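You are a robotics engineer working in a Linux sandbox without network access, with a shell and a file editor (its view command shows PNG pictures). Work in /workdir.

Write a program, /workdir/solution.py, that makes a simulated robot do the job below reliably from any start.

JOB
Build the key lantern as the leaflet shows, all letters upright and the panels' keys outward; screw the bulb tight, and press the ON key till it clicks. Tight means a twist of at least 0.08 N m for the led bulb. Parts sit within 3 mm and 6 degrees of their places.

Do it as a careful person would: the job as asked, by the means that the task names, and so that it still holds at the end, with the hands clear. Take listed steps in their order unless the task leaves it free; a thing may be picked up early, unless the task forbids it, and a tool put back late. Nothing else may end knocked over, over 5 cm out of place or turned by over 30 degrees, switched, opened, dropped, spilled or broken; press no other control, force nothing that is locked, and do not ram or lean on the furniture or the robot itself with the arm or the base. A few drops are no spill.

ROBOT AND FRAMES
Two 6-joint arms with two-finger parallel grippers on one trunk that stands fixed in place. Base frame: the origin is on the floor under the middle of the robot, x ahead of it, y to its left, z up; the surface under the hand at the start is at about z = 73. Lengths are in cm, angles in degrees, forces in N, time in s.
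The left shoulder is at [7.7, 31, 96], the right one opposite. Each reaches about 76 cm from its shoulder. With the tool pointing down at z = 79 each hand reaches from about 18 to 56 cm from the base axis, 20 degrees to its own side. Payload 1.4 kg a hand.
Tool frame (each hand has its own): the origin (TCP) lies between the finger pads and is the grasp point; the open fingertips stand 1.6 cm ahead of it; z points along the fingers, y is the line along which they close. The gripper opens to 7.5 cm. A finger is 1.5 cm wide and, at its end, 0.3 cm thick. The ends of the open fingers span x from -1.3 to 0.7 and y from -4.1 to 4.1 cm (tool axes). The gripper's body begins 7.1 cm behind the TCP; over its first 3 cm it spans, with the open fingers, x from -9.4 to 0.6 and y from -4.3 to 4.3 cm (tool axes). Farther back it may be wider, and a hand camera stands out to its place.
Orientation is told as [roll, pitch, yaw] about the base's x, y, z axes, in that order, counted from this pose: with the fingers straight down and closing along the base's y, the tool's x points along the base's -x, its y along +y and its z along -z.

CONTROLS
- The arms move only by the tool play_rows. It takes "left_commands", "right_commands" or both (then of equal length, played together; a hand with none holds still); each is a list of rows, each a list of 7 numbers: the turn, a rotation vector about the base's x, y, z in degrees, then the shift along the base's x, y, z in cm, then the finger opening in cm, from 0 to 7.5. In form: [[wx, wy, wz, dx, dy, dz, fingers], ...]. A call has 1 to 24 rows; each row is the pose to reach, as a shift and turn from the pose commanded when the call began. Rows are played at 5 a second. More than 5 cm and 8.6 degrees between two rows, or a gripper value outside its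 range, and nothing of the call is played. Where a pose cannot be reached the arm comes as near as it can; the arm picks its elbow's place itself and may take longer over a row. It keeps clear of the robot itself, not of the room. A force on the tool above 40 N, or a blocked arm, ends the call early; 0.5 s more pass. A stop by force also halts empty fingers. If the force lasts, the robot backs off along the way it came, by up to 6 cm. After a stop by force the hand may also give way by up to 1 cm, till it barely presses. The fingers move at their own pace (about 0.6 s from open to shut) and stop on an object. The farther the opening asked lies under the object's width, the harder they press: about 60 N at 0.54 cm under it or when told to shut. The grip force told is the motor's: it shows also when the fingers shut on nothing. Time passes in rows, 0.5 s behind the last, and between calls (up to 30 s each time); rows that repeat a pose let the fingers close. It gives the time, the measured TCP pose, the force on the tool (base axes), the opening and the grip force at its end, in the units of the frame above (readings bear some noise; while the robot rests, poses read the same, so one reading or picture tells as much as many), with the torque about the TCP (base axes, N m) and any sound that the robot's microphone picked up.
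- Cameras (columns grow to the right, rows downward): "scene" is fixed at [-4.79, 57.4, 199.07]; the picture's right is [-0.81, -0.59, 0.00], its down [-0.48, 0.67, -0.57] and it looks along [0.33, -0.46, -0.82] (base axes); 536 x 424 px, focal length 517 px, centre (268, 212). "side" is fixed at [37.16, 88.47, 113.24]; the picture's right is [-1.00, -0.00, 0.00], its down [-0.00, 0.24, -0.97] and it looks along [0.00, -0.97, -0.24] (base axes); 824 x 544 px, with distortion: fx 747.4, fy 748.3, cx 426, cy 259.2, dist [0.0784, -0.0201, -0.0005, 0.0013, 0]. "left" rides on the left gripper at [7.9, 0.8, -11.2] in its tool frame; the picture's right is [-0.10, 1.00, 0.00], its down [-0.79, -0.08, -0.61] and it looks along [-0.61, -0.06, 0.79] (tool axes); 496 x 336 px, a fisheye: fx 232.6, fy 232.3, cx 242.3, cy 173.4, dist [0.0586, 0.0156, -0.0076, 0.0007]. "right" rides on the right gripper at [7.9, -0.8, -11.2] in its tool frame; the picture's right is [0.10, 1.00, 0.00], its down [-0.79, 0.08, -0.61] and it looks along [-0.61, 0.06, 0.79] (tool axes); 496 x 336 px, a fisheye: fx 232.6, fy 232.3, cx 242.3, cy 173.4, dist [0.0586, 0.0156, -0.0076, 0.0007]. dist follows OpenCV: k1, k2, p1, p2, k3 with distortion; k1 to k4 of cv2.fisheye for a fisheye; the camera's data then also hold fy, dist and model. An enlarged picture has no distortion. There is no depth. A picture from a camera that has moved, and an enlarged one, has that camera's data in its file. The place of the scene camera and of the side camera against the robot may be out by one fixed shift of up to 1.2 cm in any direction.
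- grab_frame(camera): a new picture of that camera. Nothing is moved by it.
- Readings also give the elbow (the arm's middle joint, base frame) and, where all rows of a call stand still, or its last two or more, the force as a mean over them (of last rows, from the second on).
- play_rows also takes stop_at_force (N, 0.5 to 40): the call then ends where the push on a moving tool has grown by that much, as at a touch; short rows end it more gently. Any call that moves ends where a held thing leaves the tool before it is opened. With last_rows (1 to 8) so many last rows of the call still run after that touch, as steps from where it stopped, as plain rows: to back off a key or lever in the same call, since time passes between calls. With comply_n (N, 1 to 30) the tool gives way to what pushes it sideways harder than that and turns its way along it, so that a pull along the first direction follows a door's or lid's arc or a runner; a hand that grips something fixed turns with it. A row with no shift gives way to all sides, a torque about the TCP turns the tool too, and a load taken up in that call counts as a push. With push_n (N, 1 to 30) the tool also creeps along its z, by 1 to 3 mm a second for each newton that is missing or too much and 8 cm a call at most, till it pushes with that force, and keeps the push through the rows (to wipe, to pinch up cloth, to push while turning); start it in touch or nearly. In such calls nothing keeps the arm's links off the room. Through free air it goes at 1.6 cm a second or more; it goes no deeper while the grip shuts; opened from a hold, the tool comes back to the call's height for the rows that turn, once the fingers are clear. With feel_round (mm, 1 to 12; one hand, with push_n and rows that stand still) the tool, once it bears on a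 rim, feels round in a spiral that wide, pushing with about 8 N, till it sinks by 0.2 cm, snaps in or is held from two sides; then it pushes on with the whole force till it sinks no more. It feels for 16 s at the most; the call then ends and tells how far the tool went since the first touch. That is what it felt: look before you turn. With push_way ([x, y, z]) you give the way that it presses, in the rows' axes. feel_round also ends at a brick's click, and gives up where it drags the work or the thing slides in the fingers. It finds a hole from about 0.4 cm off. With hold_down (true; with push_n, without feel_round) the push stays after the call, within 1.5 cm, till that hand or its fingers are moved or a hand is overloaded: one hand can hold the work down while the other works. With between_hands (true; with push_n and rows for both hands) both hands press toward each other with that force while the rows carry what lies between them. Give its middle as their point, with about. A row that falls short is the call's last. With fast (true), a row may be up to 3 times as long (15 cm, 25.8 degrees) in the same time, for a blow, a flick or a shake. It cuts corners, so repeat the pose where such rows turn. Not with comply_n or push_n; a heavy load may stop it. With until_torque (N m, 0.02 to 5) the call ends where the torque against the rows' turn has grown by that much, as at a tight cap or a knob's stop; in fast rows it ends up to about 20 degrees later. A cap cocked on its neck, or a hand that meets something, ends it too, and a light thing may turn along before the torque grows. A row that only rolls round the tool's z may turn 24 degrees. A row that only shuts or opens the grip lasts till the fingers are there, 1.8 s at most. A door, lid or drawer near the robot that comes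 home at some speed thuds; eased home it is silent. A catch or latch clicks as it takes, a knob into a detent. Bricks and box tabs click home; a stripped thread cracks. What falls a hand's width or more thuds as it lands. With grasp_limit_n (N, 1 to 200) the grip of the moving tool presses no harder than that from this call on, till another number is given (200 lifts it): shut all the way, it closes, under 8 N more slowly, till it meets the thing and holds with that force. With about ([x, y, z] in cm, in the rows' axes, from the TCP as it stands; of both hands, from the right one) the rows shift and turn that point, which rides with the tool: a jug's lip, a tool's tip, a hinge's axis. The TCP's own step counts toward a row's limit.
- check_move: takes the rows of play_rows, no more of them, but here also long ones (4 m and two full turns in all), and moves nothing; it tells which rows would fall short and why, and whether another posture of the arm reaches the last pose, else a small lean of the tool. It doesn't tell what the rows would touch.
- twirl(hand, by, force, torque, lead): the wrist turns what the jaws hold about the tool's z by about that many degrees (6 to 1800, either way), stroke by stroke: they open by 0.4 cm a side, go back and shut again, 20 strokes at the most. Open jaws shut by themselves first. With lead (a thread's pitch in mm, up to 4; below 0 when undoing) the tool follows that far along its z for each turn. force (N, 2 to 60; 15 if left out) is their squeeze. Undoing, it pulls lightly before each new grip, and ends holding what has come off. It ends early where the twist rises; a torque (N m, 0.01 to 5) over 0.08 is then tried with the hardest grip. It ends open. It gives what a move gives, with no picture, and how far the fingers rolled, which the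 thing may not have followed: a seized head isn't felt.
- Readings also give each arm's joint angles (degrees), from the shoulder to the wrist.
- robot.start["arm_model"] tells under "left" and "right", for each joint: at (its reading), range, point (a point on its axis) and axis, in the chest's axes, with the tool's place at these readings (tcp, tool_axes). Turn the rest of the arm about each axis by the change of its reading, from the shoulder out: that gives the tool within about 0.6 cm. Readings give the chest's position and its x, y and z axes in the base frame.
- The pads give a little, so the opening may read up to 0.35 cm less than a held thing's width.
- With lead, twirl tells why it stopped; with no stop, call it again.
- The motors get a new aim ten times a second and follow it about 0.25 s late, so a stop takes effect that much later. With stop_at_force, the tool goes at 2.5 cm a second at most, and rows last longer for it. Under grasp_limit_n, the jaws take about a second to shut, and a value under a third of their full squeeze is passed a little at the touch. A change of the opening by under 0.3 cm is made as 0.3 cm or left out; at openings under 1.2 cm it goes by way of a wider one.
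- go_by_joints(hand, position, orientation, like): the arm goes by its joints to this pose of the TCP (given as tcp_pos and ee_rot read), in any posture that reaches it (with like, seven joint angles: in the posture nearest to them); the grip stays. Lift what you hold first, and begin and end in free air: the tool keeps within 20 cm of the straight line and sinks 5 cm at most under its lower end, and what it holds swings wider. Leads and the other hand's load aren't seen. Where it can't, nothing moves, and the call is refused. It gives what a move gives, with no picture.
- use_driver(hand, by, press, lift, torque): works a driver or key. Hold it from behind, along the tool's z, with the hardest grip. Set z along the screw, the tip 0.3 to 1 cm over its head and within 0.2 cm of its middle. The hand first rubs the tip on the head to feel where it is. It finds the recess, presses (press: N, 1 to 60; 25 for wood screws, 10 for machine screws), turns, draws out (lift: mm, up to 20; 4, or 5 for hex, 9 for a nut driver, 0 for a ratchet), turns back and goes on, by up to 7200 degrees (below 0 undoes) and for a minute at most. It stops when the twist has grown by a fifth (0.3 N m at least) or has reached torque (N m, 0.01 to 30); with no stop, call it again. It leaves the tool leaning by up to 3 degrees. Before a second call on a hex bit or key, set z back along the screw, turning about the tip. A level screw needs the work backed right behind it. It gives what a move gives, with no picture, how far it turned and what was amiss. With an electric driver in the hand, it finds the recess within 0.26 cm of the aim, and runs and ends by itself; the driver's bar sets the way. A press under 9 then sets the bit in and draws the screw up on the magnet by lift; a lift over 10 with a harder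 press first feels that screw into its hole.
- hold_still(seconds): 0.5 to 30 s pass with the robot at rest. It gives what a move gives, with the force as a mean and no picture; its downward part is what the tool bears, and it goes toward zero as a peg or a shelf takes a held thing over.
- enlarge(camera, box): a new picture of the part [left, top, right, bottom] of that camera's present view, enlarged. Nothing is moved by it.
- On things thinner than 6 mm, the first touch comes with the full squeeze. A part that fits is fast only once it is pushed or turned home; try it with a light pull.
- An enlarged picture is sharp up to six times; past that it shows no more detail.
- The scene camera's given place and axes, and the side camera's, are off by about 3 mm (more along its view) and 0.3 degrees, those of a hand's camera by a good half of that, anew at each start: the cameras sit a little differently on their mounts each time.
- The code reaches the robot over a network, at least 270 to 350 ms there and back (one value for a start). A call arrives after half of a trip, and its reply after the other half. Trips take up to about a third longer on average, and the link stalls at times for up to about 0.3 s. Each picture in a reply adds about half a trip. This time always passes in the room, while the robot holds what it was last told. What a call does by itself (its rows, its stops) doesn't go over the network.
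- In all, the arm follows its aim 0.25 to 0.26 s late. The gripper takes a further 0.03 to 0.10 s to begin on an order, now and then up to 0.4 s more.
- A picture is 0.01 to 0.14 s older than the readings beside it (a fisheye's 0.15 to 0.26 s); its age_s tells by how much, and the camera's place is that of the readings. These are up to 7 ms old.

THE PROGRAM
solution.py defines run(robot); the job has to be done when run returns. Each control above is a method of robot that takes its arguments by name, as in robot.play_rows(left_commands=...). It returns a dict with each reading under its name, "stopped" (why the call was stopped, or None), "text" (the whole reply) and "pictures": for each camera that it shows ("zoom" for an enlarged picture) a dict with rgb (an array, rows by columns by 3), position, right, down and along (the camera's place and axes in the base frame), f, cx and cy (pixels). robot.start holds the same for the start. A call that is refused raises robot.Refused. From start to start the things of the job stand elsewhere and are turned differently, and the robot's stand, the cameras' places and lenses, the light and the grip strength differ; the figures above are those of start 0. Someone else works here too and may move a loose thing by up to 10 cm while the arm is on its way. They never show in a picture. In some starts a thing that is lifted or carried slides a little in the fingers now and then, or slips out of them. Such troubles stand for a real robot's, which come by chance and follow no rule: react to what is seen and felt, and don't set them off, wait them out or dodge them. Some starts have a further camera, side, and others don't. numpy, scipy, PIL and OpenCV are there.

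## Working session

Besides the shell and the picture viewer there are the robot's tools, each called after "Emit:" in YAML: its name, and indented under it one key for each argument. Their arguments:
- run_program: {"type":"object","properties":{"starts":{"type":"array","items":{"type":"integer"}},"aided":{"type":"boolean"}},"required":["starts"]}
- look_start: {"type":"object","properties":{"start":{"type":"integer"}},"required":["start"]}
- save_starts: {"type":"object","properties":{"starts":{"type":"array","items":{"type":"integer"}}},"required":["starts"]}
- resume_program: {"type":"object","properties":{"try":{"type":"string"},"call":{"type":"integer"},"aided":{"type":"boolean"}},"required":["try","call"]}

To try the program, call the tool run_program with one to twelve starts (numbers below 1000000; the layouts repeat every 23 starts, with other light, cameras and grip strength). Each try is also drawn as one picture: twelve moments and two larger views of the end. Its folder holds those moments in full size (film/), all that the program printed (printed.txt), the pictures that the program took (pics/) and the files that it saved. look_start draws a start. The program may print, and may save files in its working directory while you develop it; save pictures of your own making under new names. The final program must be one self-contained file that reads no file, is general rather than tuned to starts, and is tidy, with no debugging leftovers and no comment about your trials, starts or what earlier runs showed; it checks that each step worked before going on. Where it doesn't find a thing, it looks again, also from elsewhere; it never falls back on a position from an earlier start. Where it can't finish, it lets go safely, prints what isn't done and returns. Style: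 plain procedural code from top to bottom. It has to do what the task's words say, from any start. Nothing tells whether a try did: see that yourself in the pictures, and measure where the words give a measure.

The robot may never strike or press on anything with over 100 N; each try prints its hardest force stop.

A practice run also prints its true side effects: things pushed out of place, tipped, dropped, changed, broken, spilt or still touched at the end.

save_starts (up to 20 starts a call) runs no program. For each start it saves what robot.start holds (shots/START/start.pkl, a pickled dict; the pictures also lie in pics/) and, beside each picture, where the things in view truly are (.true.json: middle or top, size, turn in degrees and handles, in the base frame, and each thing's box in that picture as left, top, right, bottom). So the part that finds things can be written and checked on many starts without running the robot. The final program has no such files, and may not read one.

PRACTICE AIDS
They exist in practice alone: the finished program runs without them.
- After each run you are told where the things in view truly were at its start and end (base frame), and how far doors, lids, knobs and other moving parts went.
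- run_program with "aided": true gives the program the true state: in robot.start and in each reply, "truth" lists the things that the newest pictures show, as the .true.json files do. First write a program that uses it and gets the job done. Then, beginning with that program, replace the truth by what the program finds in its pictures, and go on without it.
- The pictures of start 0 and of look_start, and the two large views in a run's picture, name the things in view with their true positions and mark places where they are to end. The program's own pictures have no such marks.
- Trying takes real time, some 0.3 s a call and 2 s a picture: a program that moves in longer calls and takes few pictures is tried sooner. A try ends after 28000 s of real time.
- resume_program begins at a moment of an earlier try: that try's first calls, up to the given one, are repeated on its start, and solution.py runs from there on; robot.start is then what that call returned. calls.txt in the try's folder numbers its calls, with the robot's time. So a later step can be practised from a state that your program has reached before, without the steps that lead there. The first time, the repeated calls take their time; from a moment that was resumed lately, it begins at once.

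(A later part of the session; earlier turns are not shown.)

```bash
cd /workdir; cat src/70_finding*
```

```text
# ---------------------------------------------------------------- finding things

# Mean and spread of log(red / green), log(blue / green) and log(green), each less that of the table.
COLOURS = {"table": ((0, 0, -0.05), (0.045, 0.04, 0.22)), "walnut": ((0.16, 0.03, -0.62), (0.075, 0.055, 0.25)),
           "white": ((-0.11, 0.2, 0.08), (0.06, 0.06, 0.2)), "green": ((-0.16, 0.14, -0.5), (0.07, 0.045, 0.25)),
           "yellow": ((0.03, -0.44, -0.1), (0.07, 0.12, 0.2)), "beech": ((0.13, -0.18, -0.3), (0.055, 0.07, 0.3)),
           "brass": ((0.24, -0.7, -0.6), (0.12, 0.28, 0.35)), "red": ((0.8, 0.11, -1.0), (0.22, 0.1, 0.45)),
           "gray": ((-0.11, 0.27, -1.2), (0.08, 0.06, 0.5))}
BRIGHT_TABLE = np.array([5.44, 5.3, 5.06])
AREA = np.array([(20, -68), (70, 58)])
STATIONS = np.array([(23, -30, 4), (22, 10, 4), (43, 12, 12), (46, -32, 14)])  # reach, bearing and pitch of the tool
HEADINGS = turn(z=np.arange(0, 360, 30))

# The turns after which a thing looks nearly the same.
LIKENESSES = {"plinth": shift(y=-1.6) @ QUARTERS @ shift(y=1.6), "keycap": QUARTERS, "post": QUARTERS, "panel": QUARTERS[::2]}


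def ground(points, skip=None):
    """The height of the table, board or plinth under some points."""
    heights = np.full(points.shape[:-1], TABLE)
    for name in SUPPORTS:
        if known(name) and name != skip:
            top = SHAPES[name]["bounds"][0]
            inside = (np.abs(carry(inverse(where(name)), points) - top[:3])[..., :2] < top[3:5]).all(-1)
            heights[inside] = where(name)[2, 3]
    return heights


def sampled(view, image, points):
    """An image's values where points of the base frame show; its border stands for all that is out of view."""
    at = project(view, carry(inverse(where(CAMERAS[view["hand"]])), points))
    x, y = np.moveaxis(np.clip(at, 0, np.array(image.shape[1::-1]) - 1).astype(int), -1, 0)
    return image[y, x]


def tones_of(logs):
    return np.stack([logs[..., 0] - logs[..., 1], logs[..., 2] - logs[..., 1], logs[..., 1]], -1)


def colour_odds(view):
    """For each colour, how likely each pixel is to have it. The table, even overexposed, is the reference."""
    logs, brightest = np.log(np.pad(view["rgb"][1:-1, 1:-1], ((1, 1), (1, 1), (0, 0))).astype(np.float32) + 8), np.log(260)
    table = sampled(view, logs, np.c_[random.uniform((32, -65), (68, 55), (4000, 2)), np.full(4000, TABLE)])
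    table = table[(table[:, 1] > 4.4) & (table[:, 2] < table[:, 1] - 0.08)]
    table = np.median(table[table[:, 1] >= np.median(table[:, 1]) - 0.2], 0) if len(table) else BRIGHT_TABLE
    table = np.where(table < brightest, table, np.maximum(table, table[2] + (0.38, 0.24, 0)))
    world.arms[view["hand"]].table, odds, tones = table, {}, tones_of(logs)
    for colour, ((red, blue, green), spread) in COLOURS.items():
        mean = tones_of(np.minimum(table + green + (red, 0, blue), brightest))
        odds[colour] = np.exp(-0.5 * (((tones - mean) / spread) ** 2).sum(-1))
    total = sum(odds.values()) + 0.01
    return {colour: (item / total).astype(np.float32) for colour, item in odds.items()}


def colour_maps(view):
    """The colours' odds, less what belongs to known things."""
    if "colours" not in view:
        view["colours"] = colour_odds(view)
    maps = {colour: item.copy() for colour, item in view["colours"].items()}
    for name in things():
        for index, bounds in enumerate(SHAPES[name]["bounds"]):
            points = carry(in_camera(view, name), skin([bounds + (0, 0, 0, 0.15, 0.15, 0.15, 0)]))
            if (points[:, 2] > 1).any():
                outline = cv2.convexHull(project(view, points[points[:, 2] > 1]).astype(np.int32))
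                for colour in [SHAPES[name]["spots"][0][0]] if name in SUPPORTS and index == 0 else maps:
                    cv2.fillConvexPoly(maps[colour], outline, 0)
    return maps


def guesses(view, name):
    """The two places where a thing's colours fit a wide picture best, each as likely resting poses."""
    maps, patches, rests = colour_maps(view), SHAPES[name]["spots"], np.array(RESTS[name][0])
    colour, _, points = patches[0]
    middle, size = points.mean(0), norm(points - points.mean(0), axis=1).max()

    def poses_of(trials):
        poses = turn(z=trials[:, 2]) @ rests[trials[:, 3].astype(int)]
        poses[:, :2, 3] += trials[:, :2] - carry(poses, [middle])[:, 0, :2]
        poses[:, 2, 3] += TABLE if name in STANDING else ground(trials[:, :3])
        return poses

    def scores_of(trials):
        poses = poses_of(trials)
        return sum(weight * sampled(view, maps[key], carry(poses, probes)).mean(1) for key, weight, probes in patches)

    def refined(best, freedom):
        for step in (1.0, 0.5, 0.25):
            near = best + random.normal(size=(100, 4)) * step * (0.5 + size / 12, 0.5 + size / 12, freedom, 0)
            near = np.r_[[best], near]
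            best = near[scores_of(near).argmax()]
        return best

    facing = name in STANDING and name != "plinth"
    low, high = ((64, -35), (90, 25)) if name == "leaflet" else AREA
    trials = np.c_[random.uniform(low, high, (40000, 2)), random.uniform(-1, 1, 40000) * (45 if facing else 180) - 90,
                   random.integers(len(rests), size=40000)]
    trials = trials[norm(trials[:, :2] - where(CAMERAS[view["hand"]])[:2, 3], axis=1) < 33 + size]
    probes = points[random.integers(len(points), size=(len(trials), 2))]
    trials = trials[sampled(view, maps[colour], carry(poses_of(trials), probes)).min(1) > 0.4][:4000]
    places = []
    while len(trials) and len(places) < 2:
        starts = trials[np.argsort(-scores_of(trials))[:4]]
        best = max((refined(start, 5 + 50 / size) for start in starts), key=lambda trial: scores_of(trial[None])[0])
        if scores_of(best[None])[0] < 0.5:
            break
        others = [(*best[:2], best[2] + yaw, rest) for rest in range(len(rests)) for yaw in range(0, 360, 30)]
        others = np.array([best] + [refined(np.array(other), 0) for other in others if size < 6])
        scores = scores_of(others)
        order = np.argsort(0.06 * others[:, 3] - scores)
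        places.append(poses_of(others[order[scores[order] > 0.7 * scores.max()]]))
        trials = trials[norm(trials[:, :2] - best[:2], axis=1) > size + 2]
    return places


def recognise(view, name, poses, angle, length, parent=None):
    """Tries poses for a thing on a picture and keeps the best. Returns its quality, evidence and lead in evidence."""
    saved, results = snapshot(), []
    for pose in poses:
        restore(saved)
        assume(name, parent, inverse(where(parent)) @ pose, angle, length)
        results.append((*match(view, [name] + children(name)), snapshot()))
    results.sort(key=lambda result: -result[1])
    quality, evidence, best = results[0]
    restore(best)
    return quality, evidence, evidence - max([0] + [result[1] for result in results[1:]])


def tinted(view, name, colour, other, points):
    """The share of some points on a thing whose hue is nearer to one colour than to another."""
    logs = np.log(sampled(view, view["rgb"], carry(where(name), points)) + 8.0)
    hues = tones_of(logs - world.arms[view["hand"]].table)[:, :2]
    near, far = (norm((hues - COLOURS[key][0][:2]) / COLOURS[key][1][:2], axis=1) for key in (colour, other))
    return np.mean(near < far)


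def identify(view, name, poses):
    """Fits the best of some rough poses, and then the best of its likenesses. Returns the quality, or 0 for no fit."""
    saved, tilt, (colour, _, points) = snapshot(), RESTS[name][1], SHAPES[name]["spots"][0]
    angle, length = ((tilt, tilt, 5), (2, 2, 0.05)) if name in STANDING else ((tilt, tilt, 11), (0.7, 0.7, 0.5))
    recognise(view, name, poses, angle, length)
    poses = where(name) @ LIKENESSES.get(kind(name), [np.eye(4)])
    restore(saved)
    quality, evidence, lead = recognise(view, name, poses, np.minimum(angle, 5), length)
    report("identify", name, view, [quality, evidence, lead, tinted(view, name, colour, "table", points)])
    needed = min(1.5 * size_of(name), 25) + 9 * len(children(name)) * (name != "plinth")
    if quality < 0.58 or evidence < needed or name in ("bulb", "tube") and tinted(view, name, colour, "table", points) < 0.5:
        restore(saved)
        return 0.0
    return quality


def lay_down(name):
    """Tells the filter that a loose thing's lowest points lie on what is under them."""
    points = carry(where(name), np.unique(np.reshape(SHAPES[name]["lines"], (-1, 3)), axis=0))
    points = np.r_[points, np.reshape([where(name)[:3, 3] - (0, 0, radius) for radius in SHAPES[name]["balls"]], (-1, 3))]
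    heights = ground(points)
    spaces = points[:, 2] - heights
    low = np.flatnonzero(spaces < spaces.min() + 0.15)
    under = [board for board in SUPPORTS if np.allclose(heights[low], where(board)[2, 3])] or [None]
    if abs(spaces.min()) < 0.7 and np.ptp(ground(points[low, None] + square(0.8, 0))) == 0:
        moves = sensitivity(name) - sensitivity(under[0])
        rows = moves[5] + np.outer(points[low, 1], moves[0]) - np.outer(points[low, 0], moves[1])
        observe(rows, -spaces[low], np.full(len(low), 0.025 * np.sqrt(len(low))))


def search(wide, name):
    """Looks for a thing in a wide picture, and checks each likely place on an enlarged one."""
    for poses in guesses(wide, name):
        assume(name, None, poses[0], 1, 1)
        view = wide if name == "leaflet" else photograph(wide["hand"], middle_of(name), size_of(name) + 2)
        forget(name)
        if identify(view, name, poses[0] @ LIKENESSES[name] if name == "plinth" else poses):
            return True
    return False


def park(hand):
    goal = station(hand, 24, 50, 12, 100)
    if np.abs(joints_now(hand) - goal).max() > 8:
        travel(hand, goal)


def fill_racks():
    """The posts and panels stand in the racks of boards that are yet to be found."""
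    for board in SUPPORTS[1:]:
        assume(board, None, shift(), 0, 0)
    for name, x, yaw in zip(POSTS, (-8.4, -2.8, 2.8, 8.4), (180, 90, 180, 270)):
        assume(name, "post board", shift(x, 8.73, 2.05) @ turn(z=yaw), 0.7, 0.1)
    for name, y in zip(PANELS, PANEL_ROWS):
        assume(name, "panel board", shift(-5, y) @ turn(x=2), 1.0, 0.12)
    for board in SUPPORTS[1:]:
        forget(board)


def review(view, skip=None):
    """Fits every standing or lying thing that a picture shows, and returns the names of those that fit."""
    return [name for name in things() if world.parents[name] is None and name not in ("leaflet", skip)
            and confirm(view, [name] + [child for child in children(name) if child != skip], 0.55)]


def find(names, first="right"):
    """Looks over the table with both hands, from other places each round, until the things are found."""
    world.notes["unseen"] = [(shift(), (50, 0, 81, 25, 70, 8, 0))] if set(names) & set(STANDING) else []
    for attempt in range(5):
        for hand in sorted(HANDS, key=lambda hand: hand != first):
            for far, bearing, pitch in STATIONS + random.normal(size=STATIONS.shape) * (2, 12, 0) * (attempt > 1):
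                if all(map(known, names)):
                    break
                park(OTHER[hand])
                travel(hand, station(hand, far, bearing, pitch), 7.5 * (attempt % 3 < 2))
                view = photograph(hand)
                review(view)
                report("wide", hand, view)
                for name in names:
                    if not known(name) and (name in STANDING or all(map(known, SUPPORTS))):
                        search(view, name)
    world.notes["unseen"] = []
    missing = [name for name in names if not known(name)]
    if missing:
        raise Trouble("cannot find the " + ", ".join(missing))


def nearer_hand(point):
    return HANDS[int(point[1] < 0)]


def resting(name):
    """The pose believed of a thing, and every way that it could rest there."""
    poses = products(HEADINGS, np.array(RESTS[name][0]))
    poses[:, :3, 3] += middle_of(name) - carry(poses, carry(inverse(where(name)), [middle_of(name)]))[:, 0]
    return np.r_[[where(name)], poses]


def close_view(name, towards=(0, 0, 1)):
    """Takes a camera to a thing and returns an enlarged picture of it."""
    middle = middle_of(name)
    hand = min(HANDS, key=lambda hand: (hand != nearer_hand(middle)) + 2 * (bool(load_of(hand)) and abs(middle[1]) < 20))
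    park(OTHER[hand])
    points = carry(where(name), skin(SHAPES[name]["bounds"]))
    go_and_view(hand, middle, 19 + size_of(name), towards, points + unit(points - middle) * 0.5 + (0, 0, 0.5), [name] + children(name))
    return photograph(hand, middle, size_of(name) + 2.5)


def examine(name):
    """Makes sure on a close picture how a thing lies, and seeks it anew if it is gone."""
    for attempt in range(8):
        if not known(name):
            find([name])
        middle, parent = middle_of(name), world.parents[name]
        view = close_view(name, carry(turn(z=110 * attempt), [(-0.35, -0.25, 1)])[0])
        review(view, name)
        if parent:
            if refit(view, name, 1.0, 0.15) > 0.55:
                return
        else:
            quality = identify(view, name, resting(name) if size_of(name) < 5.5 else [where(name)])
            if quality > 0.72 - 0.03 * attempt:
                if name not in STANDING:
                    lay_down(name)
                return
            if quality:
                continue
        if attempt % 2:
            forget(name)
            if not search(photograph(view["hand"]), name):
                find([name], nearer_hand(middle))
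    raise Trouble(f"cannot make out how the {name} lies")


def stripe(view, name, quarter):
    """How surely one face of a post shows the dark stripe of a groove, or below zero that it shows none."""
    face = where(name) @ quarter
    points = carry(face, [(0.9, y, z) for y in (-0.58, 0, 0.58) for z in np.linspace(3, 10.8, 12)])
    left, middle, right = np.log(sampled(view, view["rgb"], points)[:, 1] + 8.0).reshape(3, -1)
    seen = in_sight(view["hand"], points, skip=[name]).reshape(3, -1).all(0)
    facing = unit(where(CAMERAS[view["hand"]])[:3, 3] - points.mean(0)) @ face[:3, 0]
    return (facing > 0.25) * np.clip((np.minimum(left, right) - middle) / 0.2 - 0.5, -1, 1)[seen].sum()


def rack_view(board, side):
    """A close picture of a board's rack from its front and one side, with all in it fitted."""
    for _ in range(3):
        view = close_view(board, where(board)[:3, :3] @ (side, -0.6, 1))
        if confirm(view, [board] + children(board), 0.55):
            return view
        examine(board)
    raise Trouble(f"cannot make out the rack on the {board}")


def read_posts():
    """Looks which way the posts' grooves face."""
    stripes = np.zeros((4, 4))
    for side in (-0.5, 0.5):
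        view = rack_view("post board", side)
        stripes += [[stripe(view, name, quarter) for quarter in QUARTERS] for name in POSTS]
    for name, scores in zip(POSTS, stripes + np.roll(stripes, -1, 1)):
        assume(name, "post board", world.poses[name] @ QUARTERS[np.argmax(scores + (6, 0, 0, 0))], 0.7, 0.1)
    report("posts", None, view, stripes.round().astype(int).tolist())


def read_panels():
    """Looks which way the panels' keys face, and which two panels are red."""
    hand, redness = rack_view("panel board", 0)["hand"], {}
    for name in PANELS:
        view, saved, pose = photograph(hand, middle_of(name) + (0, 0, 2), 6), snapshot(), where(name)
        lead = recognise(view, name, pose @ LIKENESSES["panel"], 0.7, 0.1, "panel board")[2]
        if lead < 8:
            restore(saved)
        keys = carry(where(name), [(x, -0.8, z) for x in (-2.9, -1, 1, 2.9) for z in (5.5, 7.5, 8.1)])
        tones = tones_of(np.log(sampled(view, view["rgb"], keys) + 8.0))
        redness[name] = np.average(tones[:, 0], weights=0.01 + in_sight(hand, keys, skip=[name]))
        report("rack", name, view, [lead, redness[name], norm(turn_of(inverse(pose) @ where(name)))])
    world.notes["red"] = sorted(PANELS, key=redness.get)[2:]
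```

```bash
cd /workdir; cat src/80_planning*
```

```text
# ---------------------------------------------------------------- choosing grips and places

def pinches(name, width, points, spins, tilts, depths, gaps, force, leans=(np.eye(4),)):
    """Tool poses on a thing. Its points lie at a depth along the fingers, which tilt about their closing line.

    A hand may also come leaning against such a pose, and the thing then turns into line as it is taken.
    """
    poses = products(points, turn(z=spins), turn(y=-np.asarray(tilts)), DOWN, shift(z=-np.asarray(depths)))
    costs = np.resize(8 * (np.asarray(depths) - depths[0]), len(poses))
    balls, own = hand_balls(width + 0.3), scene_of([(shift(), item) for item in SHAPES[name]["bounds"]])
    free = clearance(carry(poses, balls[:, :3]), balls[:, 3], own) > (-1 if name == "bulb" else 0.1)
    return SimpleNamespace(width=width, force=force, poses=poses[free], costs=costs[free], gaps=gaps, leans=np.array(leans))


FLIPS = turn(x=[0, 180])
GRIPS = {
    "plinth": pinches("plinth", 2.6, shift(z=1.55), range(0, 360, 20), (0, 10, 20), (1.1,), (0.9,), 200),
    "keycap": pinches("keycap", 1.75, shift(z=0.7), range(0, 360, 90), range(-80, 110, 8), (1.1, 1.35), (0.7, 0.4), 30,
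                      products(turn(x=(0, -10, 10, -20, 20)), turn(z=(0, -12, 12, -24, 24)))),
    "bulb": pinches("bulb", 3.5, products(turn(z=range(0, 360, 15)), turn(x=(0, -20, 20, -40, 40))), (0,), range(-90, 110, 12),
                    (0.4,), (0.9, 0.5), 25),
    "tube": pinches("tube", 5.0, products(FLIPS, shift(z=(2.6, 1))), range(0, 360, 15), range(-30, 100, 10), (0,), (1.1, 0.6), 25,
                    turn(z=(0, -12, 12, -22, 22))),
    "post": pinches("post 1", 1.8, shift(z=(9.7, 8.9)), range(0, 360, 90), range(-30, 95, 6), (0.3, 1.0), (0.8,), 50,
                    turn(x=(0, -4, 4, -8, 8))),
    "panel": pinches("panel 1", 0.41, shift((-2.4, -1.2, 0, 1.2, 2.4), 0, 9.9), (0, 180), range(-30, 66, 5), (0.6, 1.1), (0.8,), 50,
                     turn(x=(0, -3, 3, -6, 6, -9, 9))),
    "frame": pinches("frame", 2.7, products(QUARTERS, shift((-1.5, 0, 1.5), 4.95, 0.7)), (0, 180), range(-14, 50, 7), (1.15, 1.4),
                     (0.8, 0.5), 200),
    "roof": pinches("roof", 1.8, shift(z=2.05), range(0, 360, 15), range(-16, 50, 8), (0.8, 1.1), (0.8,), 50)}
PRESSES = products(shift(z=0.7), QUARTERS, turn(y=range(-20, 21, 5)), DOWN, shift(z=-1.1))  # upright grips on the keycap

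# How high the hand waits over a thing, and lifts it; and from how high the thing is lowered into its place.
RISES = {"plinth": (2.5, 2.5), "keycap": (2.5, 2.5), "bulb": (4, 3), "tube": (5, 8), "post": (4, 3.2),
         "panel": (3.8, 13.2), "frame": (2.5, 2.5), "roof": (2.5, 2.5)}

# Where the parts sit on the plinth.
SEATS = {"keycap": shift(*SWITCH, 0.5)[None], "bulb": products(shift(z=5.8), turn(z=range(0, 360, 20))),
         "tube": products(shift(z=4), turn(z=range(0, 360, 20)), FLIPS), "post": products(QUARTERS, shift(-5, -5)),
         "panel": products(QUARTERS, shift(y=-5)), "frame": products(shift(z=11.2), QUARTERS),
         "roof": products(shift(z=12.4), QUARTERS)}

# How the things can be set down on their way.
STOPS = {name: RESTS[name][0][0][None] for name in ("plinth", "frame", "roof")}
STOPS.update(keycap=np.r_[[shift()] * 6, RESTS["keycap"][0][1] @ QUARTERS], bulb=RESTS["bulb"][0][0] @ HEADINGS,
             tube=products(np.array(RESTS["tube"][0])[[0, 0, 3]], FLIPS, HEADINGS), post=RESTS["post 1"][0][0] @ QUARTERS,
             panel=RESTS["panel 1"][0][1][None])


def efforts(hand, tools, rise, opening=None, scene=None):
    """How hard it is for an arm to have its tool at each pose and a rise above it."""
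    costs = np.full(tools.shape[:-2], np.inf)
    likely = (tools[..., 2, 2] < -0.05) & (np.abs(tools[..., 2, 1]) < 0.56)
    tools = tools[likely]
    (low, margin), (high, other) = reach(hand, tools), reach(hand, shift(z=rise) @ tools)
    margin = np.minimum(margin, other)
    found = np.where(margin > 2, 50 * np.exp(-np.abs(margin) / 7) + 0.15 * tilt_of(tools @ DOWN), np.inf)
    for joints in (low, high) if scene else ():
        possible = np.isfinite(found)
        if possible.any():
            centres, radii = arm_balls(hand, joints[possible], opening)
            room = clearance(centres, radii * 1.12, scene, 1.5)
            found[possible] += np.where(room > 0.05, 25 * np.exp(-np.abs(room) / 0.4), np.inf)
    costs[likely] = found + 20 * np.abs(tools[:, 2, 1])
    return costs


def takings(name, hand, scene):
    """For each grip, the least cost of taking a thing where it is, and the tool's pose on it and opening for that."""
    grips, rise = GRIPS[kind(name)], RISES[kind(name)][0]
    ways = [(lean, gap) for lean in grips.leans for gap in grips.gaps if gap == grips.gaps[0] or np.trace(lean) > 3.95]
    costs = np.array([efforts(hand, where(name) @ grips.poses @ lean, rise, grips.width + 2 * gap, scene)
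                      + 6 * norm(turn_of(lean)) ** 0.6 + 30 * (grips.gaps[0] - gap) for lean, gap in ways])
    leans, gaps = (np.array(column)[costs.argmin(0)] for column in zip(*ways))
    return costs.min(0) + grips.costs, grips.poses @ leans, grips.width + 2 * gaps


def settings(name, hand, poses, held, rise, scene=None):
    """The costs of letting go of a thing at each pose, held by each grip."""
    grips = GRIPS[kind(name)]
    return efforts(hand, poses[:, None] @ held, rise, grips.width + 2 * grips.gaps[-1], scene)


def on_table(points, inset=0.0):
    """Whether points lie among the boards and the plinth, where the table is sure to be."""
    corners = [carry(where(name), skin(SHAPES[name]["bounds"][:1]))[:, :2] for name in SUPPORTS]
    planes = ConvexHull(np.concatenate(corners)).equations
    return (points[..., :2] @ planes[:, :2].T + planes[:, 2] < -inset).all(-1)


def free_places(name, poses, gap):
    """Sets resting poses down on what is under them, and tells which are level there and clear of all else."""
    points = carry(poses, skin(SHAPES[name]["bounds"]))
    heights = ground(points + unit(points - points.mean(1, keepdims=True)) * 0.8, name)
    points[..., 2] += heights.max(1, keepdims=True)
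    others = scene_of([(where(other), bounds) for other in things() if other != name for bounds in SHAPES[other]["bounds"][other in SUPPORTS[1:]:]])
    free = (clearance(points, 0.0, others) > gap) & (np.ptp(heights, axis=1) == 0) & on_table(points.mean(1), min(size_of(name), 5))
    return shift(z=heights.max(1)) @ poses, free


def stopovers(name, count=150):
    """Poses in which a thing can be let go on its way, and those into which it then settles."""
    rests = STOPS[kind(name)]
    x, y, yaw = random.uniform((28, -50, 0), (56, 40, 360), (4000, 3)).T
    settled, free = free_places(name, shift(x, y) @ turn(z=yaw) @ rests[random.integers(len(rests), size=4000)], 2.5)
    settled, points = settled[free][:count], skin(SHAPES[name]["bounds"])
    axes = QUARTERS[random.integers(4, size=len(settled))]
    leans = random.choice((0, 1), len(settled)) * {"keycap": 25, "tube": 18}.get(name, 0) * (np.abs(settled[:, 2, 2]) > 0.9)
    poses = settled @ axes @ turn(x=leans) @ inverse(axes)
    poses[:, 2, 3] += carry(settled, points)[..., 2].min(1) - carry(poses, points)[..., 2].min(1)
    return poses, settled


def waypoints(name, goals, scene):
    """Stopovers for a thing, each with the cost of bringing it from there to a goal in one or two moves."""
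    grips, (lift, rise) = GRIPS[kind(name)], RISES[kind(name)]
    poses, settled = stopovers(name)
    held = grips.poses[random.permutation(len(grips.poses))[:250]]
    take = np.array([settings(name, hand, settled, held, lift, scene) for hand in HANDS])
    leave = np.array([settings(name, hand, poses, held, lift, scene) for hand in HANDS])
    finish = np.array([settings(name, hand, goals, held, rise, scene).min(0) for hand in HANDS])
    costs = 40 + (take + finish[:, None]).min((0, 2))
    onward = (leave + costs[:, None]).min(1, initial=np.inf)
    return poses, settled, np.minimum(costs, 60 + (take + onward[:, None]).min((0, 2)))


def plan_pick(name, goals, direct=True):
    """The hand, its pose on a thing and its opening that bring the thing to a goal most easily, maybe by stopovers."""
    scene, held = obstacles(None, [name]), GRIPS[kind(name)].poses
    options, stops = [(hand, *takings(name, hand, scene)) for hand in HANDS], None
    best = SimpleNamespace(cost=np.inf)
    for detour in (False, True) if direct else (True,):
        if detour and best.cost > 70 and name != "plinth":
            stops = waypoints(name, goals, scene)
        for hand, costs, tools, openings in options:
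            able = np.argsort(costs)[:min(np.isfinite(costs).sum(), 300)]
            onward = onward_costs(name, hand, held[able], goals if direct else goals[:0], stops, scene)
            totals = costs[able] + onward.min(0, initial=np.inf)
            if totals.min(initial=np.inf) < best.cost:
                grip = able[totals.argmin()]
                best = SimpleNamespace(cost=totals.min(), hand=hand, tool=tools[grip], held=held[grip], opening=openings[grip], stops=stops)
    if not np.isfinite(best.cost):
        raise Trouble(f"no way to bring the {name} to its place")
    return best


def onward_costs(name, hand, held, goals, stops, scene):
    """The costs of going on to each goal and then to each stopover, for each grip."""
    lift, rise = RISES[kind(name)]
    costs = [settings(name, hand, goals, held, rise, scene)]
    if stops:
        costs.append(settings(name, hand, stops[0], held, lift, scene) + stops[2][:, None])
    return np.concatenate(costs)


def least_pairing(costs, allowed):
    """The pairing of parts (rows) with seats (columns) that costs least, for each table of costs."""
    orders = np.array([order for order in itertools.permutations(range(4)) if allowed[range(4), order].all()])
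    totals = np.minimum(costs, 300)[..., range(4), orders].sum(-1)
    return orders[totals.argmin(-1)], totals.min(-1)


def seats_allowed(names):
    """Any post fits any corner. Cream panels go on the switch's side and the back, and red ones on the sides."""
    return np.array([[names is POSTS or (name in world.notes["red"]) == bool(seat % 2) for seat in range(4)] for name in names])


def direct_costs(names, plinths, scene=None):
    """The cost of bringing each of some like parts to each seat in one move, by pose of the plinth."""
    seats, held, rise = SEATS[kind(names[0])], GRIPS[kind(names[0])].poses, RISES[kind(names[0])][1]
    seats, least = seats[::len(seats) // 5 + 1], np.inf
    for hand in HANDS:
        starts = np.array([takings(name, hand, obstacles(None, [name]))[0] for name in names])
        able = random.permutation(np.flatnonzero(starts.min(0) < 70))[:400 if len(plinths) == 1 else 40 * len(names) + 20]
        ends = settings(names[0], hand, products(plinths, seats), held[able], rise, scene)
        ends = ends.reshape(len(plinths), 1, len(seats), -1)
        least = np.minimum(least, (starts[:, None, able] + ends).min(-1, initial=np.inf))
    return least


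def building_costs(plinths):
    """How hard the rest of the job is with the plinth at each pose."""
    total = sum(least_pairing(direct_costs(names, plinths), seats_allowed(names))[1] for names in (POSTS, PANELS))
    for name in ("keycap", "tube", "frame", "roof"):
        upright = GRIPS[name].poses[tilt_of(GRIPS[name].poses @ DOWN) < 42]
        upright = upright[random.permutation(len(upright))[:80]]
        ends = np.min([settings(name, hand, plinths @ SEATS[name][0], upright, RISES[name][1]).min(1) for hand in HANDS], 0)
        total = total + np.minimum(np.minimum(direct_costs([name], plinths).min((1, 2)), ends + 30), 300)
    turning = [np.sort(efforts(hand, plinths[:, None] @ SEATS["bulb"] @ DOWN, 3))[:, 4:9].mean(1) for hand in HANDS]
    pressing = [efforts(hand, plinths[:, None] @ SEATS["keycap"] @ PRESSES, 2.5).min(1) for hand in HANDS]
    return total + np.minimum(np.min(turning, 0), 300) + np.minimum(np.min(pressing, 0), 300)


def building_site():
    """Where the plinth should stand for the arms to reach every seat."""
    now, scene = where("plinth"), obstacles(None, ["plinth"])
    loose = scene_of([(where(name), bounds) for name in things() if name not in STANDING for bounds in SHAPES[name]["bounds"]])
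    starts = {hand: takings("plinth", hand, scene)[0] for hand in HANDS}
    best, spread = now, np.array([8, 9, 200])
    for count in (260, 60):
        x, y, yaw = random.normal(size=(20 * count, 3)).T * spread[:, None]
        poses = shift(best[0, 3] + x, best[1, 3] + y) @ turn(z=yaw_of(best) + yaw) @ RESTS["plinth"][0][0]
        poses, free = free_places("plinth", poses, 1.0)
        poses = np.r_[[now, best], poses[free & (poses[:, 2, 3] < now[2, 3] + 0.5)][:count]]
        moving = np.min([(starts[hand] + settings("plinth", hand, poses, GRIPS["plinth"].poses, 2.5)).min(1) for hand in HANDS], 0)
        crowding = 25 * np.exp(-clearance(carry(poses, skin(SHAPES["plinth"]["bounds"][:1])), 0.0, loose, 8.0) / 2)
        costs = building_costs(poses) + crowding + (moving + 15) * (norm(poses - now, axis=(1, 2)) > 0)
        best, spread = poses[costs.argmin()], np.array([1.5, 1.5, 8])
    report("site", None, None, [*best[:2, 3], yaw_of(best), costs.min(), costs[0]])
    return best
```

```bash
cd /workdir; cat src/90_skills* src/95_job*
```

```text
# ---------------------------------------------------------------- taking and putting

# For each part: the height over its seat at which it first meets something, the height under which it is
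# surely guided, and the force that pushes it home.
FITS = {"keycap": (0.5, 0.25, 2), "bulb": (0.5, 0.25, 2), "tube": (0.8, 0.4, 5), "post": (2.0, 1.55, 6),
        "panel": (12.35, 10.8, 3), "frame": (1.15, 0.6, 6), "roof": (0.7, 0.35, 3)}
THREAD, PITCH = 0.9, 0.3  # how far the bulb screws down, and how far in one turn


def glance(hand, name):
    """Measures a thing that stands still, and those round it, from where the hand is. Returns the quality."""
    view = photograph(hand, middle_of(name), size_of(name) + 3)
    review(view, name)
    return refit(view, name, 0.4, 0.05)


def gripping(hand, name):
    width = GRIPS[kind(name)].width
    return max(width - 0.5, 0.2) < world.arms[hand].width < width + 0.3


def check_hold(hand, name, seat=None):
    """Measures how a thing sits in the fingers, where it may slide, and how it stands to its seat."""
    if not gripping(hand, name):
        raise Trouble(f"the {name} is not in the fingers")
    view = photograph(hand, (middle_of(name) + where(name)[:3, 3]) / 2, size_of(name) + 5)
    if refit(view, name, (0.2, 0.8, 0.3), (0.08, 0.01, 0.08), where(hand)) < 0.45:
        raise Trouble(f"the {name} has shifted in the fingers")
    seen = review(view)
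    if seat is not None and "plinth" not in seen:
        report("lost", "plinth", view)
        examine("plinth")
        return False
    return True


def tool_for(name, pose):
    """The tool's pose that has a held thing at a pose."""
    return pose @ inverse(world.poses[name])


def go_to(hand, tool, opening=None):
    joints, margin = reach(hand, tool)
    if margin < 0:
        raise Trouble(f"the {hand} arm cannot reach")
    park(OTHER[hand])
    travel(hand, joints, opening)


def grip(name, plan, force):
    """Comes down over a thing as planned and grips it."""
    hand, lift = plan.hand, RISES[kind(name)][0]
    go_to(hand, shift(z=lift) @ where(name) @ plan.tool, plan.opening)
    for height in (0.6 * lift, 0):
        before = where(name)
        if glance(hand, name) < 0.5 or name != "bulb" and norm(turn_of(inverse(before) @ where(name))[:2 + (name != "tube")]) > 8:
            raise Trouble(f"the {name} is not as it was")
        settle(hand, shift(z=height) @ where(name) @ plan.tool)
    fingers(hand, 0, force)
    off = inverse(where(name) @ plan.held) @ where(hand)
    report("closed", name, None, [world.arms[hand].width, *off[:3, 3], *turn_of(off)])
    if not gripping(hand, name):
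        fingers(hand, plan.opening)
        straight(hand, shift(z=lift) @ where(hand))
        raise Trouble(f"the fingers missed the {name}")
    held = plan.held @ shift(off[0, 3], 0, off[2, 3]) @ turn(y=turn_of(off)[1])
    assume(name, hand, inverse(held), (0.7, 2, 1.5), (0.15, 0.05, 0.15), where(hand))


def take(name, plan):
    """Grips a thing as planned and lifts it, out of its seat if it is in one."""
    lift, rise = RISES[kind(name)]
    if world.parents[name] == "plinth":
        lift = max(lift, rise - misfit(name, SEATS[kind(name)][0])[2, 3])
    grip(name, plan, GRIPS[kind(name)].force)
    straight(plan.hand, shift(z=lift) @ where(plan.hand))
    check_hold(plan.hand, name)


def let_go(hand, name, parent, pose=None):
    """Opens the fingers and lifts the hand off a thing, which stays as it is or settles into a pose."""
    grips = GRIPS[kind(name)]
    fingers(hand, grips.width + 2 * grips.gaps[-1])
    hand_over(name, parent)
    if pose is None:
        loosen(name, 0.7, 0.08)
    else:
        assume(name, parent, pose, (0.1, 0.1, 2) if name == "plinth" else 4, (0.3, 0.3, 0.05))
    straight(hand, shift(z=RISES[kind(name)][0]) @ where(hand))


def put_down(hand, name, pose, settled):
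    """Sets a held thing down on the table or a board."""
    go_to(hand, tool_for(name, shift(z=RISES[kind(name)][0]) @ pose))
    check_hold(hand, name)
    settle(hand, tool_for(name, shift(z=0.7) @ pose))
    straight(hand, tool_for(name, shift(z=-0.15) @ pose), 0.3)
    let_go(hand, name, None, settled)
    examine(name)


def misfit(name, seat):
    """A thing's pose against a seat, in the plinth's axes about the seat."""
    centre = shift(*seat[:3, 3])
    return inverse(where("plinth") @ centre) @ where(name) @ inverse(seat) @ centre


def offsets(name, seat):
    """How far the lowest points of a thing lie from their places in a seat, in the plinth's axes."""
    points = skin(SHAPES[name]["bounds"])
    points = points[carry(seat, points)[:, 2] < carry(seat, points)[:, 2].min() + 0.1]
    return carry(inverse(where("plinth")) @ where(name), points) - carry(seat, points)


def note(tag, name, seat):
    m = offsets(name, seat)
    report(tag, name, None, [*m.mean(0)[:2], m[:, 2].max(), *turn_of(misfit(name, seat))])


def bear(hand, name, seat, heights, down, aside=(0, 0)):
    """Leads a held thing through heights over its seat, while it pushes down and aside. Returns the height it has."""
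    poses = where("plinth") @ shift(z=heights) @ seat
    path, margin = reach(hand, tool_for(name, poses))
    if margin.min() < 0:
        raise Trouble(f"the {hand} arm cannot reach")
    forces = np.c_[np.broadcast_to(aside, (len(path), 2)), -np.broadcast_to(down, len(path))] @ where("plinth")[:3, :3].T
    pushes = [give(hand, path[-1], force, poses[-1][:3, 3]) for force in forces]
    play(hand, aims_for(hand, path) + bearing(hand, path[-1]) + pushes)
    if not gripping(hand, name):
        raise Trouble(f"the {name} is not in the fingers")
    return offsets(name, seat)[:, 2].max()


def enter(hand, name, seat):
    """Brings a held thing from above into the mouth of its seat. Tells whether it got in."""
    first, guided, _ = FITS[kind(name)]
    for height in (0.7, 0.45):
        if not check_hold(hand, name, seat):
            return False
        settle(hand, tool_for(name, where("plinth") @ shift(z=first + height) @ seat), 0.12)
    note("hover", name, seat)
    heights = np.r_[np.linspace(first + 0.35, guided - 0.2, 5 + int(4 * (first - guided))), np.full(3, guided - 0.2)]
    height = bear(hand, name, seat, heights, np.r_[np.zeros(len(heights) - 4), 0.3, 0.7, 1, 1])
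    note("landed", name, seat)
    for _ in range(3):
        if height < guided - 0.2:
            return True
        renew_slack(hand, np.full(6, 6))
        if not check_hold(hand, name, seat):
            return False
        off = offsets(name, seat)
        note("seen", name, seat)
        if off[:, 2].max() < guided:
            return True
        nudges = np.outer((0.4, 0.8, 1.2, 1.6, 2, 2.2, 1.2, 0, 0), -unit(off.mean(0)[:2]))
        height = bear(hand, name, seat, np.full(len(nudges), guided - 0.2), 1.0, nudges)
        note("nudged", name, seat)
    return height < guided - 0.1


def sink(hand, name, seat):
    """Pushes a held thing down its seat, rocking it where it sticks. Tells whether it got home."""
    force, height, sticking = FITS[kind(name)][2], offsets(name, seat)[:, 2].max(), 0
    while sticking < 3:
        goal, turns = max(height - 2.8, 0), np.linspace(0, 4 * np.pi, 17)
        if sticking:
            height = bear(hand, name, seat, np.full(17, goal), force, 1.2 * np.sin(turns / 4)[:, None] * np.c_[np.cos(turns), np.sin(turns)])
        else:
            heights = np.r_[np.linspace(height, goal, 2 + int(1.5 * height - 1.5 * goal)), np.full(4 * (goal == 0), goal)]
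            height = bear(hand, name, seat, heights, np.where(heights > 0, 0.7, force))
        note("sunk", name, seat)
        if goal == 0 and height < 0.3:
            bear(hand, name, seat, np.zeros(2), (force / 2, 0))
            return True
        sticking = sticking + 1 if height > goal + 1 or goal == 0 else 0
    return False


def insert(hand, name, seat):
    """Lowers a held thing into a seat, pushes it home and lets go."""
    for attempt in range(6):
        top = tool_for(name, where("plinth") @ shift(z=RISES[kind(name)][1]) @ seat)
        if norm(offsets(name, seat).mean(0)[:2]) > 2 or attempt == 0:
            go_to(hand, top)
        else:
            straight(hand, top)
        if enter(hand, name, seat) and sink(hand, name, seat):
            return let_go(hand, name, "plinth")
    straight(hand, tool_for(name, where("plinth") @ shift(z=RISES[kind(name)][1]) @ seat))
    raise Trouble(f"the {name} does not go into its place")


def deliver(hand, name, seats, stops):
    """Takes a held thing into the easiest of some seats, or to a stopover."""
    held, scene = inverse(world.poses[name])[None], obstacles(None, [name])
    costs = onward_costs(name, hand, held, where("plinth") @ seats, stops, scene)[:, 0]
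    if not np.isfinite(costs).any():
        raise Trouble(f"the {hand} hand finds no place for the {name}")
    best = costs.argmin()
    report("onward", name, None, (int(best), len(seats), round(costs.min())))
    if best < len(seats):
        insert(hand, name, seats[best])
    else:
        put_down(hand, name, stops[0][best - len(seats)], stops[1][best - len(seats)])


def move(name, seats, direct=True):
    """Moves a thing once: into a seat, or to a stopover on the way there."""
    plan = plan_pick(name, where("plinth") @ seats, direct)
    report("plan", name, None, (plan.hand, round(plan.cost), round(tilt_of(where(name) @ plan.tool @ DOWN)), bool(plan.stops)))
    take(name, plan)
    deliver(plan.hand, name, seats if direct else seats[:0], plan.stops)
    return plan.hand


def free_hands():
    """After a mishap: sets down what a hand still holds, and forgets where a thing is that it has lost."""
    for hand in HANDS:
        for name in children(hand):
            if gripping(hand, name):
                stops = waypoints(name, where("plinth") @ SEATS[kind(name)], obstacles(None, [name]))
                deliver(hand, name, SEATS[kind(name)][:0], (*stops[:2], np.minimum(stops[2], 200)))
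            else:
                forget(name)


# ---------------------------------------------------------------- the snap and the screw

def press_key():
    """Grips the ON key from above where the arm is stiffest, and presses it harder and harder until it clicks."""
    tools, scene, options = where("keycap") @ PRESSES, obstacles(None, ["keycap"]), []
    for hand in HANDS:
        for held, joints, cost in zip(PRESSES, reach(hand, tools)[0], efforts(hand, tools, 2.5, 3.15, scene)):
            sag = give(hand, joints, np.array([0, 0, 1]), middle_of("keycap"))
            options.append(SimpleNamespace(cost=cost + 5 * sag ** 2 @ STIFFNESS, hand=hand, tool=held, held=held, opening=3.15))
    plan = min(options, key=lambda option: option.cost)
    report("press", None, None, (plan.hand, round(plan.cost), round(tilt_of(plan.tool @ DOWN))))
    grip("keycap", plan, 200)
    world.notes["heard"] = ""
    turns, seat = np.linspace(0, 4 * np.pi, 13), inverse(where("plinth")) @ where("keycap")
    for force in (12, 18, 23, 27, 0, 15, 22, 28):
        bear(plan.hand, "keycap", seat, np.zeros(13), np.r_[np.linspace(max(force - 6, 0), force, 4), np.full(9, force)],
             1.5 * np.sin(turns / 4)[:, None] * np.c_[np.cos(turns), np.sin(turns)])
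        clicked = "snap" in world.notes["heard"] or "click" in world.notes["heard"]
        report("pressed", None, None, (force, clicked, world.notes["reply"][plan.hand + "_force"], world.notes["reply"]["stopped"]))
        if clicked:
            break
    bear(plan.hand, "keycap", seat, np.zeros(4), (force / 2, force / 4, 0, 0))
    let_go(plan.hand, "keycap", "plinth")
    glance(plan.hand, "keycap")
    note("pressed", "keycap", SEATS["keycap"][0])
    if not clicked:
        raise Trouble("the ON key has not clicked")


def turning_tools(height, angles):
    """Upright grips on the bulb, turned clockwise by some angles and down its thread."""
    return where("plinth") @ SEATS["bulb"][0] @ shift(z=height - PITCH * (angles - angles[0]) / 360) @ turn(z=-angles) @ DOWN @ shift(z=-0.3)


def longest_stroke():
    """The hand that can turn the bulb farthest in one go, and the angles of that stroke."""
    angles, scene, strokes = np.arange(0, 720, 8), obstacles(None, ["bulb"]), []
    for hand in HANDS:
        tools = np.concatenate([turning_tools(-THREAD, angles[[index]]) for index in range(len(angles))])
        easy = efforts(hand, tools, 4, 5.2, scene) < 25
        strokes += [(hand, angles[first:first + np.argmin(np.r_[easy[first:first + 24], False])]) for first in range(45)]
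    hand, angles = max(strokes, key=lambda stroke: len(stroke[1]))
    if len(angles) < 6:
        raise Trouble("no hand can turn the bulb")
    return hand, angles


def twist(hand, height, angles):
    """Turns the gripped bulb. Returns the torque at the end, or infinity where a torque stopped the turn."""
    path = reach(hand, turning_tools(height, angles))[0]
    aims = aims_for(hand, np.r_[path[1:], path[-1:], path[-1:]]) + give(hand, path[-1], np.array([0, 0, -2]), where(hand)[:3, 3])
    return np.inf if play(hand, aims, until_torque=0.25) else world.notes["reply"][f"{hand}_torque"][2]


def screw_bulb():
    """Screws the bulb down stroke by stroke, until it is low and resists a further turn."""
    hand, angles = longest_stroke()
    go_to(hand, turning_tools(3.5, angles)[0], 5.2)
    heights = []
    for _ in range(2500 // (angles[-1] - angles[0])):
        loosen("plinth", (0, 0, 1), (0.1, 0.1, 0))
        loosen("bulb", 0.2, (0.03, 0.03, 0.15))
        if glance(hand, "bulb") < 0.5:
            raise Trouble("the bulb is not in its socket")
        heights.append(misfit("bulb", SEATS["bulb"][0])[2, 3])
        if len(heights) * (angles[-1] - angles[0]) > 900 and heights[-1] > -0.15:
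            break
        settle(hand, turning_tools(heights[-1], angles)[0])
        fingers(hand, 0, 16)
        torque = twist(hand, heights[-1], angles[:-1])
        got = np.interp(yaw_of(turning_tools(0, angles)[0] @ inverse(where(hand))) % 360, (0, 300, 360), (0, 300, 0)) + angles[0]
        further = twist(hand, heights[-1] - PITCH * (got - angles[0]) / 360, got + np.array([0, 4, 8, 10])) if torque > 0.12 else 0
        report("stroke", "bulb", None, [heights[-1], got - angles[0], torque, further])
        fingers(hand, 5.2)
        back = angles[angles <= got][::-1]
        drive(hand, reach(hand, shift(z=0.3) @ np.concatenate([turning_tools(heights[-1], back[[index]]) for index in range(len(back))]))[0])
        if further > 0.17 and heights[-1] - PITCH * (got - angles[0]) / 360 < 0.15 - THREAD:
            straight(hand, shift(z=4) @ where(hand))
            return
    straight(hand, shift(z=4) @ where(hand))
    raise Trouble("the bulb is not tight")

# ---------------------------------------------------------------- the job

LOOSE = ("keycap", "bulb", "tube", "frame", "roof")
FASTENINGS = {"keycap": press_key, "bulb": screw_bulb}


def seat_of(name, seats):
    """The seat that a thing sits in, if any."""
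    for seat in seats if known(name) and world.parents[name] == "plinth" else ():
        off, angles = offsets(name, seat), turn_of(misfit(name, seat))
        if name in ("bulb", "tube"):
            off = misfit(name, seat)[None, :3, 3] * (1, 1, name == "tube" or misfit(name, seat)[2, 3] > 0)
            angles = tilt_of(misfit(name, seat))
        if norm(off.mean(0)[:2]) < 0.45 and np.abs(off[:, 2]).max() < 0.33 and norm(angles) < 5 + 10 * (name == "bulb"):
            return seat
    return None


def clear_off(name):
    """Sets aside the loose things that lean on a thing."""
    scene = scene_of([(where(name), bounds) for bounds in SHAPES[name]["bounds"]])
    for other in LOOSE:
        if other != name and known(other) and world.parents[other] is None and 3 < tilt_of(where(other)) % 90 < 87:
            points = carry(where(other), skin(SHAPES[other]["bounds"]))
            points = points[points[:, 2] > ground(points, name) + 0.5]
            if other != "bulb" and clearance(points, 0.0, scene) < 0.3:
                report("leans", other, None, name)
                move(other, SEATS[other], direct=False)


def persist(step, name, *arguments):
    """Tries a step until it has worked, and looks at its thing anew after each mishap."""
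    mishaps = 0
    while True:
        try:
            if mishaps:
                free_hands()
                examine(name)
            return step(name, *arguments)
        except Trouble as trouble:
            report("TROUBLE", name, None, str(trouble))
            mishaps += 1
            if mishaps > 6:
                raise


def place_plinth(name):
    """Moves the plinth to where the arms reach all its seats, unless it stands so already."""
    site = building_site()
    if not np.allclose(site, where(name)):
        clear_off(name)
        plan = plan_pick(name, site[None])
        take(name, plan)
        put_down(plan.hand, name, site, site)


def install(name, seats):
    """Brings a part into one of some seats by as many moves as it takes, and fastens it."""
    for _ in range(6):
        seat = seat_of(name, seats)
        if seat is not None:
            assume(name, "plinth", seat if name not in FASTENINGS else world.poses[name], 0.4, 0.05)
            FASTENINGS.get(name, lambda: None)()
            world.placed[name] = seat
            report("DONE", name)
            return
        clear_off(name)
        hand = move(name, seats)
        if world.parents[name] == "plinth" and (glance(hand, name) < 0.5 or seat_of(name, seats) is None):
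            examine(name)
        note("left", name, min(seats, key=lambda seat: np.abs(offsets(name, seat)).max()))
    raise Trouble(f"the {name} does not stay in its place")


def build():
    fill_racks()
    find([*STANDING, *LOOSE])
    for name in ("plinth", *LOOSE):
        examine(name)
    read_posts()
    read_panels()
    report("SURVEYED")
    persist(place_plinth, "plinth")
    report("DONE", "plinth")
    assemble()


def assemble():
    for names in (["keycap"], ["bulb"], ["tube"], POSTS, PANELS, ["frame"], ["roof"]):
        seats = SEATS[kind(names[0])]
        if len(names) > 1:
            allowed = seats_allowed(names)
            for row, name in enumerate(names):
                allowed[row] &= [name not in world.placed or np.allclose(seat, world.placed[name]) for seat in seats]
            order = least_pairing(direct_costs(names, where("plinth")[None])[0], allowed)[0]
        for row, name in enumerate(names):
            if name not in world.placed:
                persist(install, name, seats[[order[row]]] if len(names) > 1 else seats)


def run(robot):
    wake_up(robot)
    try:
        build()
    except Trouble as trouble:
        missing = [name for name in (*LOOSE, *POSTS, *PANELS) if name not in world.placed]
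        print(f"Stopped: {trouble}. Not done: {', '.join(missing)}.")
    for hand in HANDS:
        park(hand)
```

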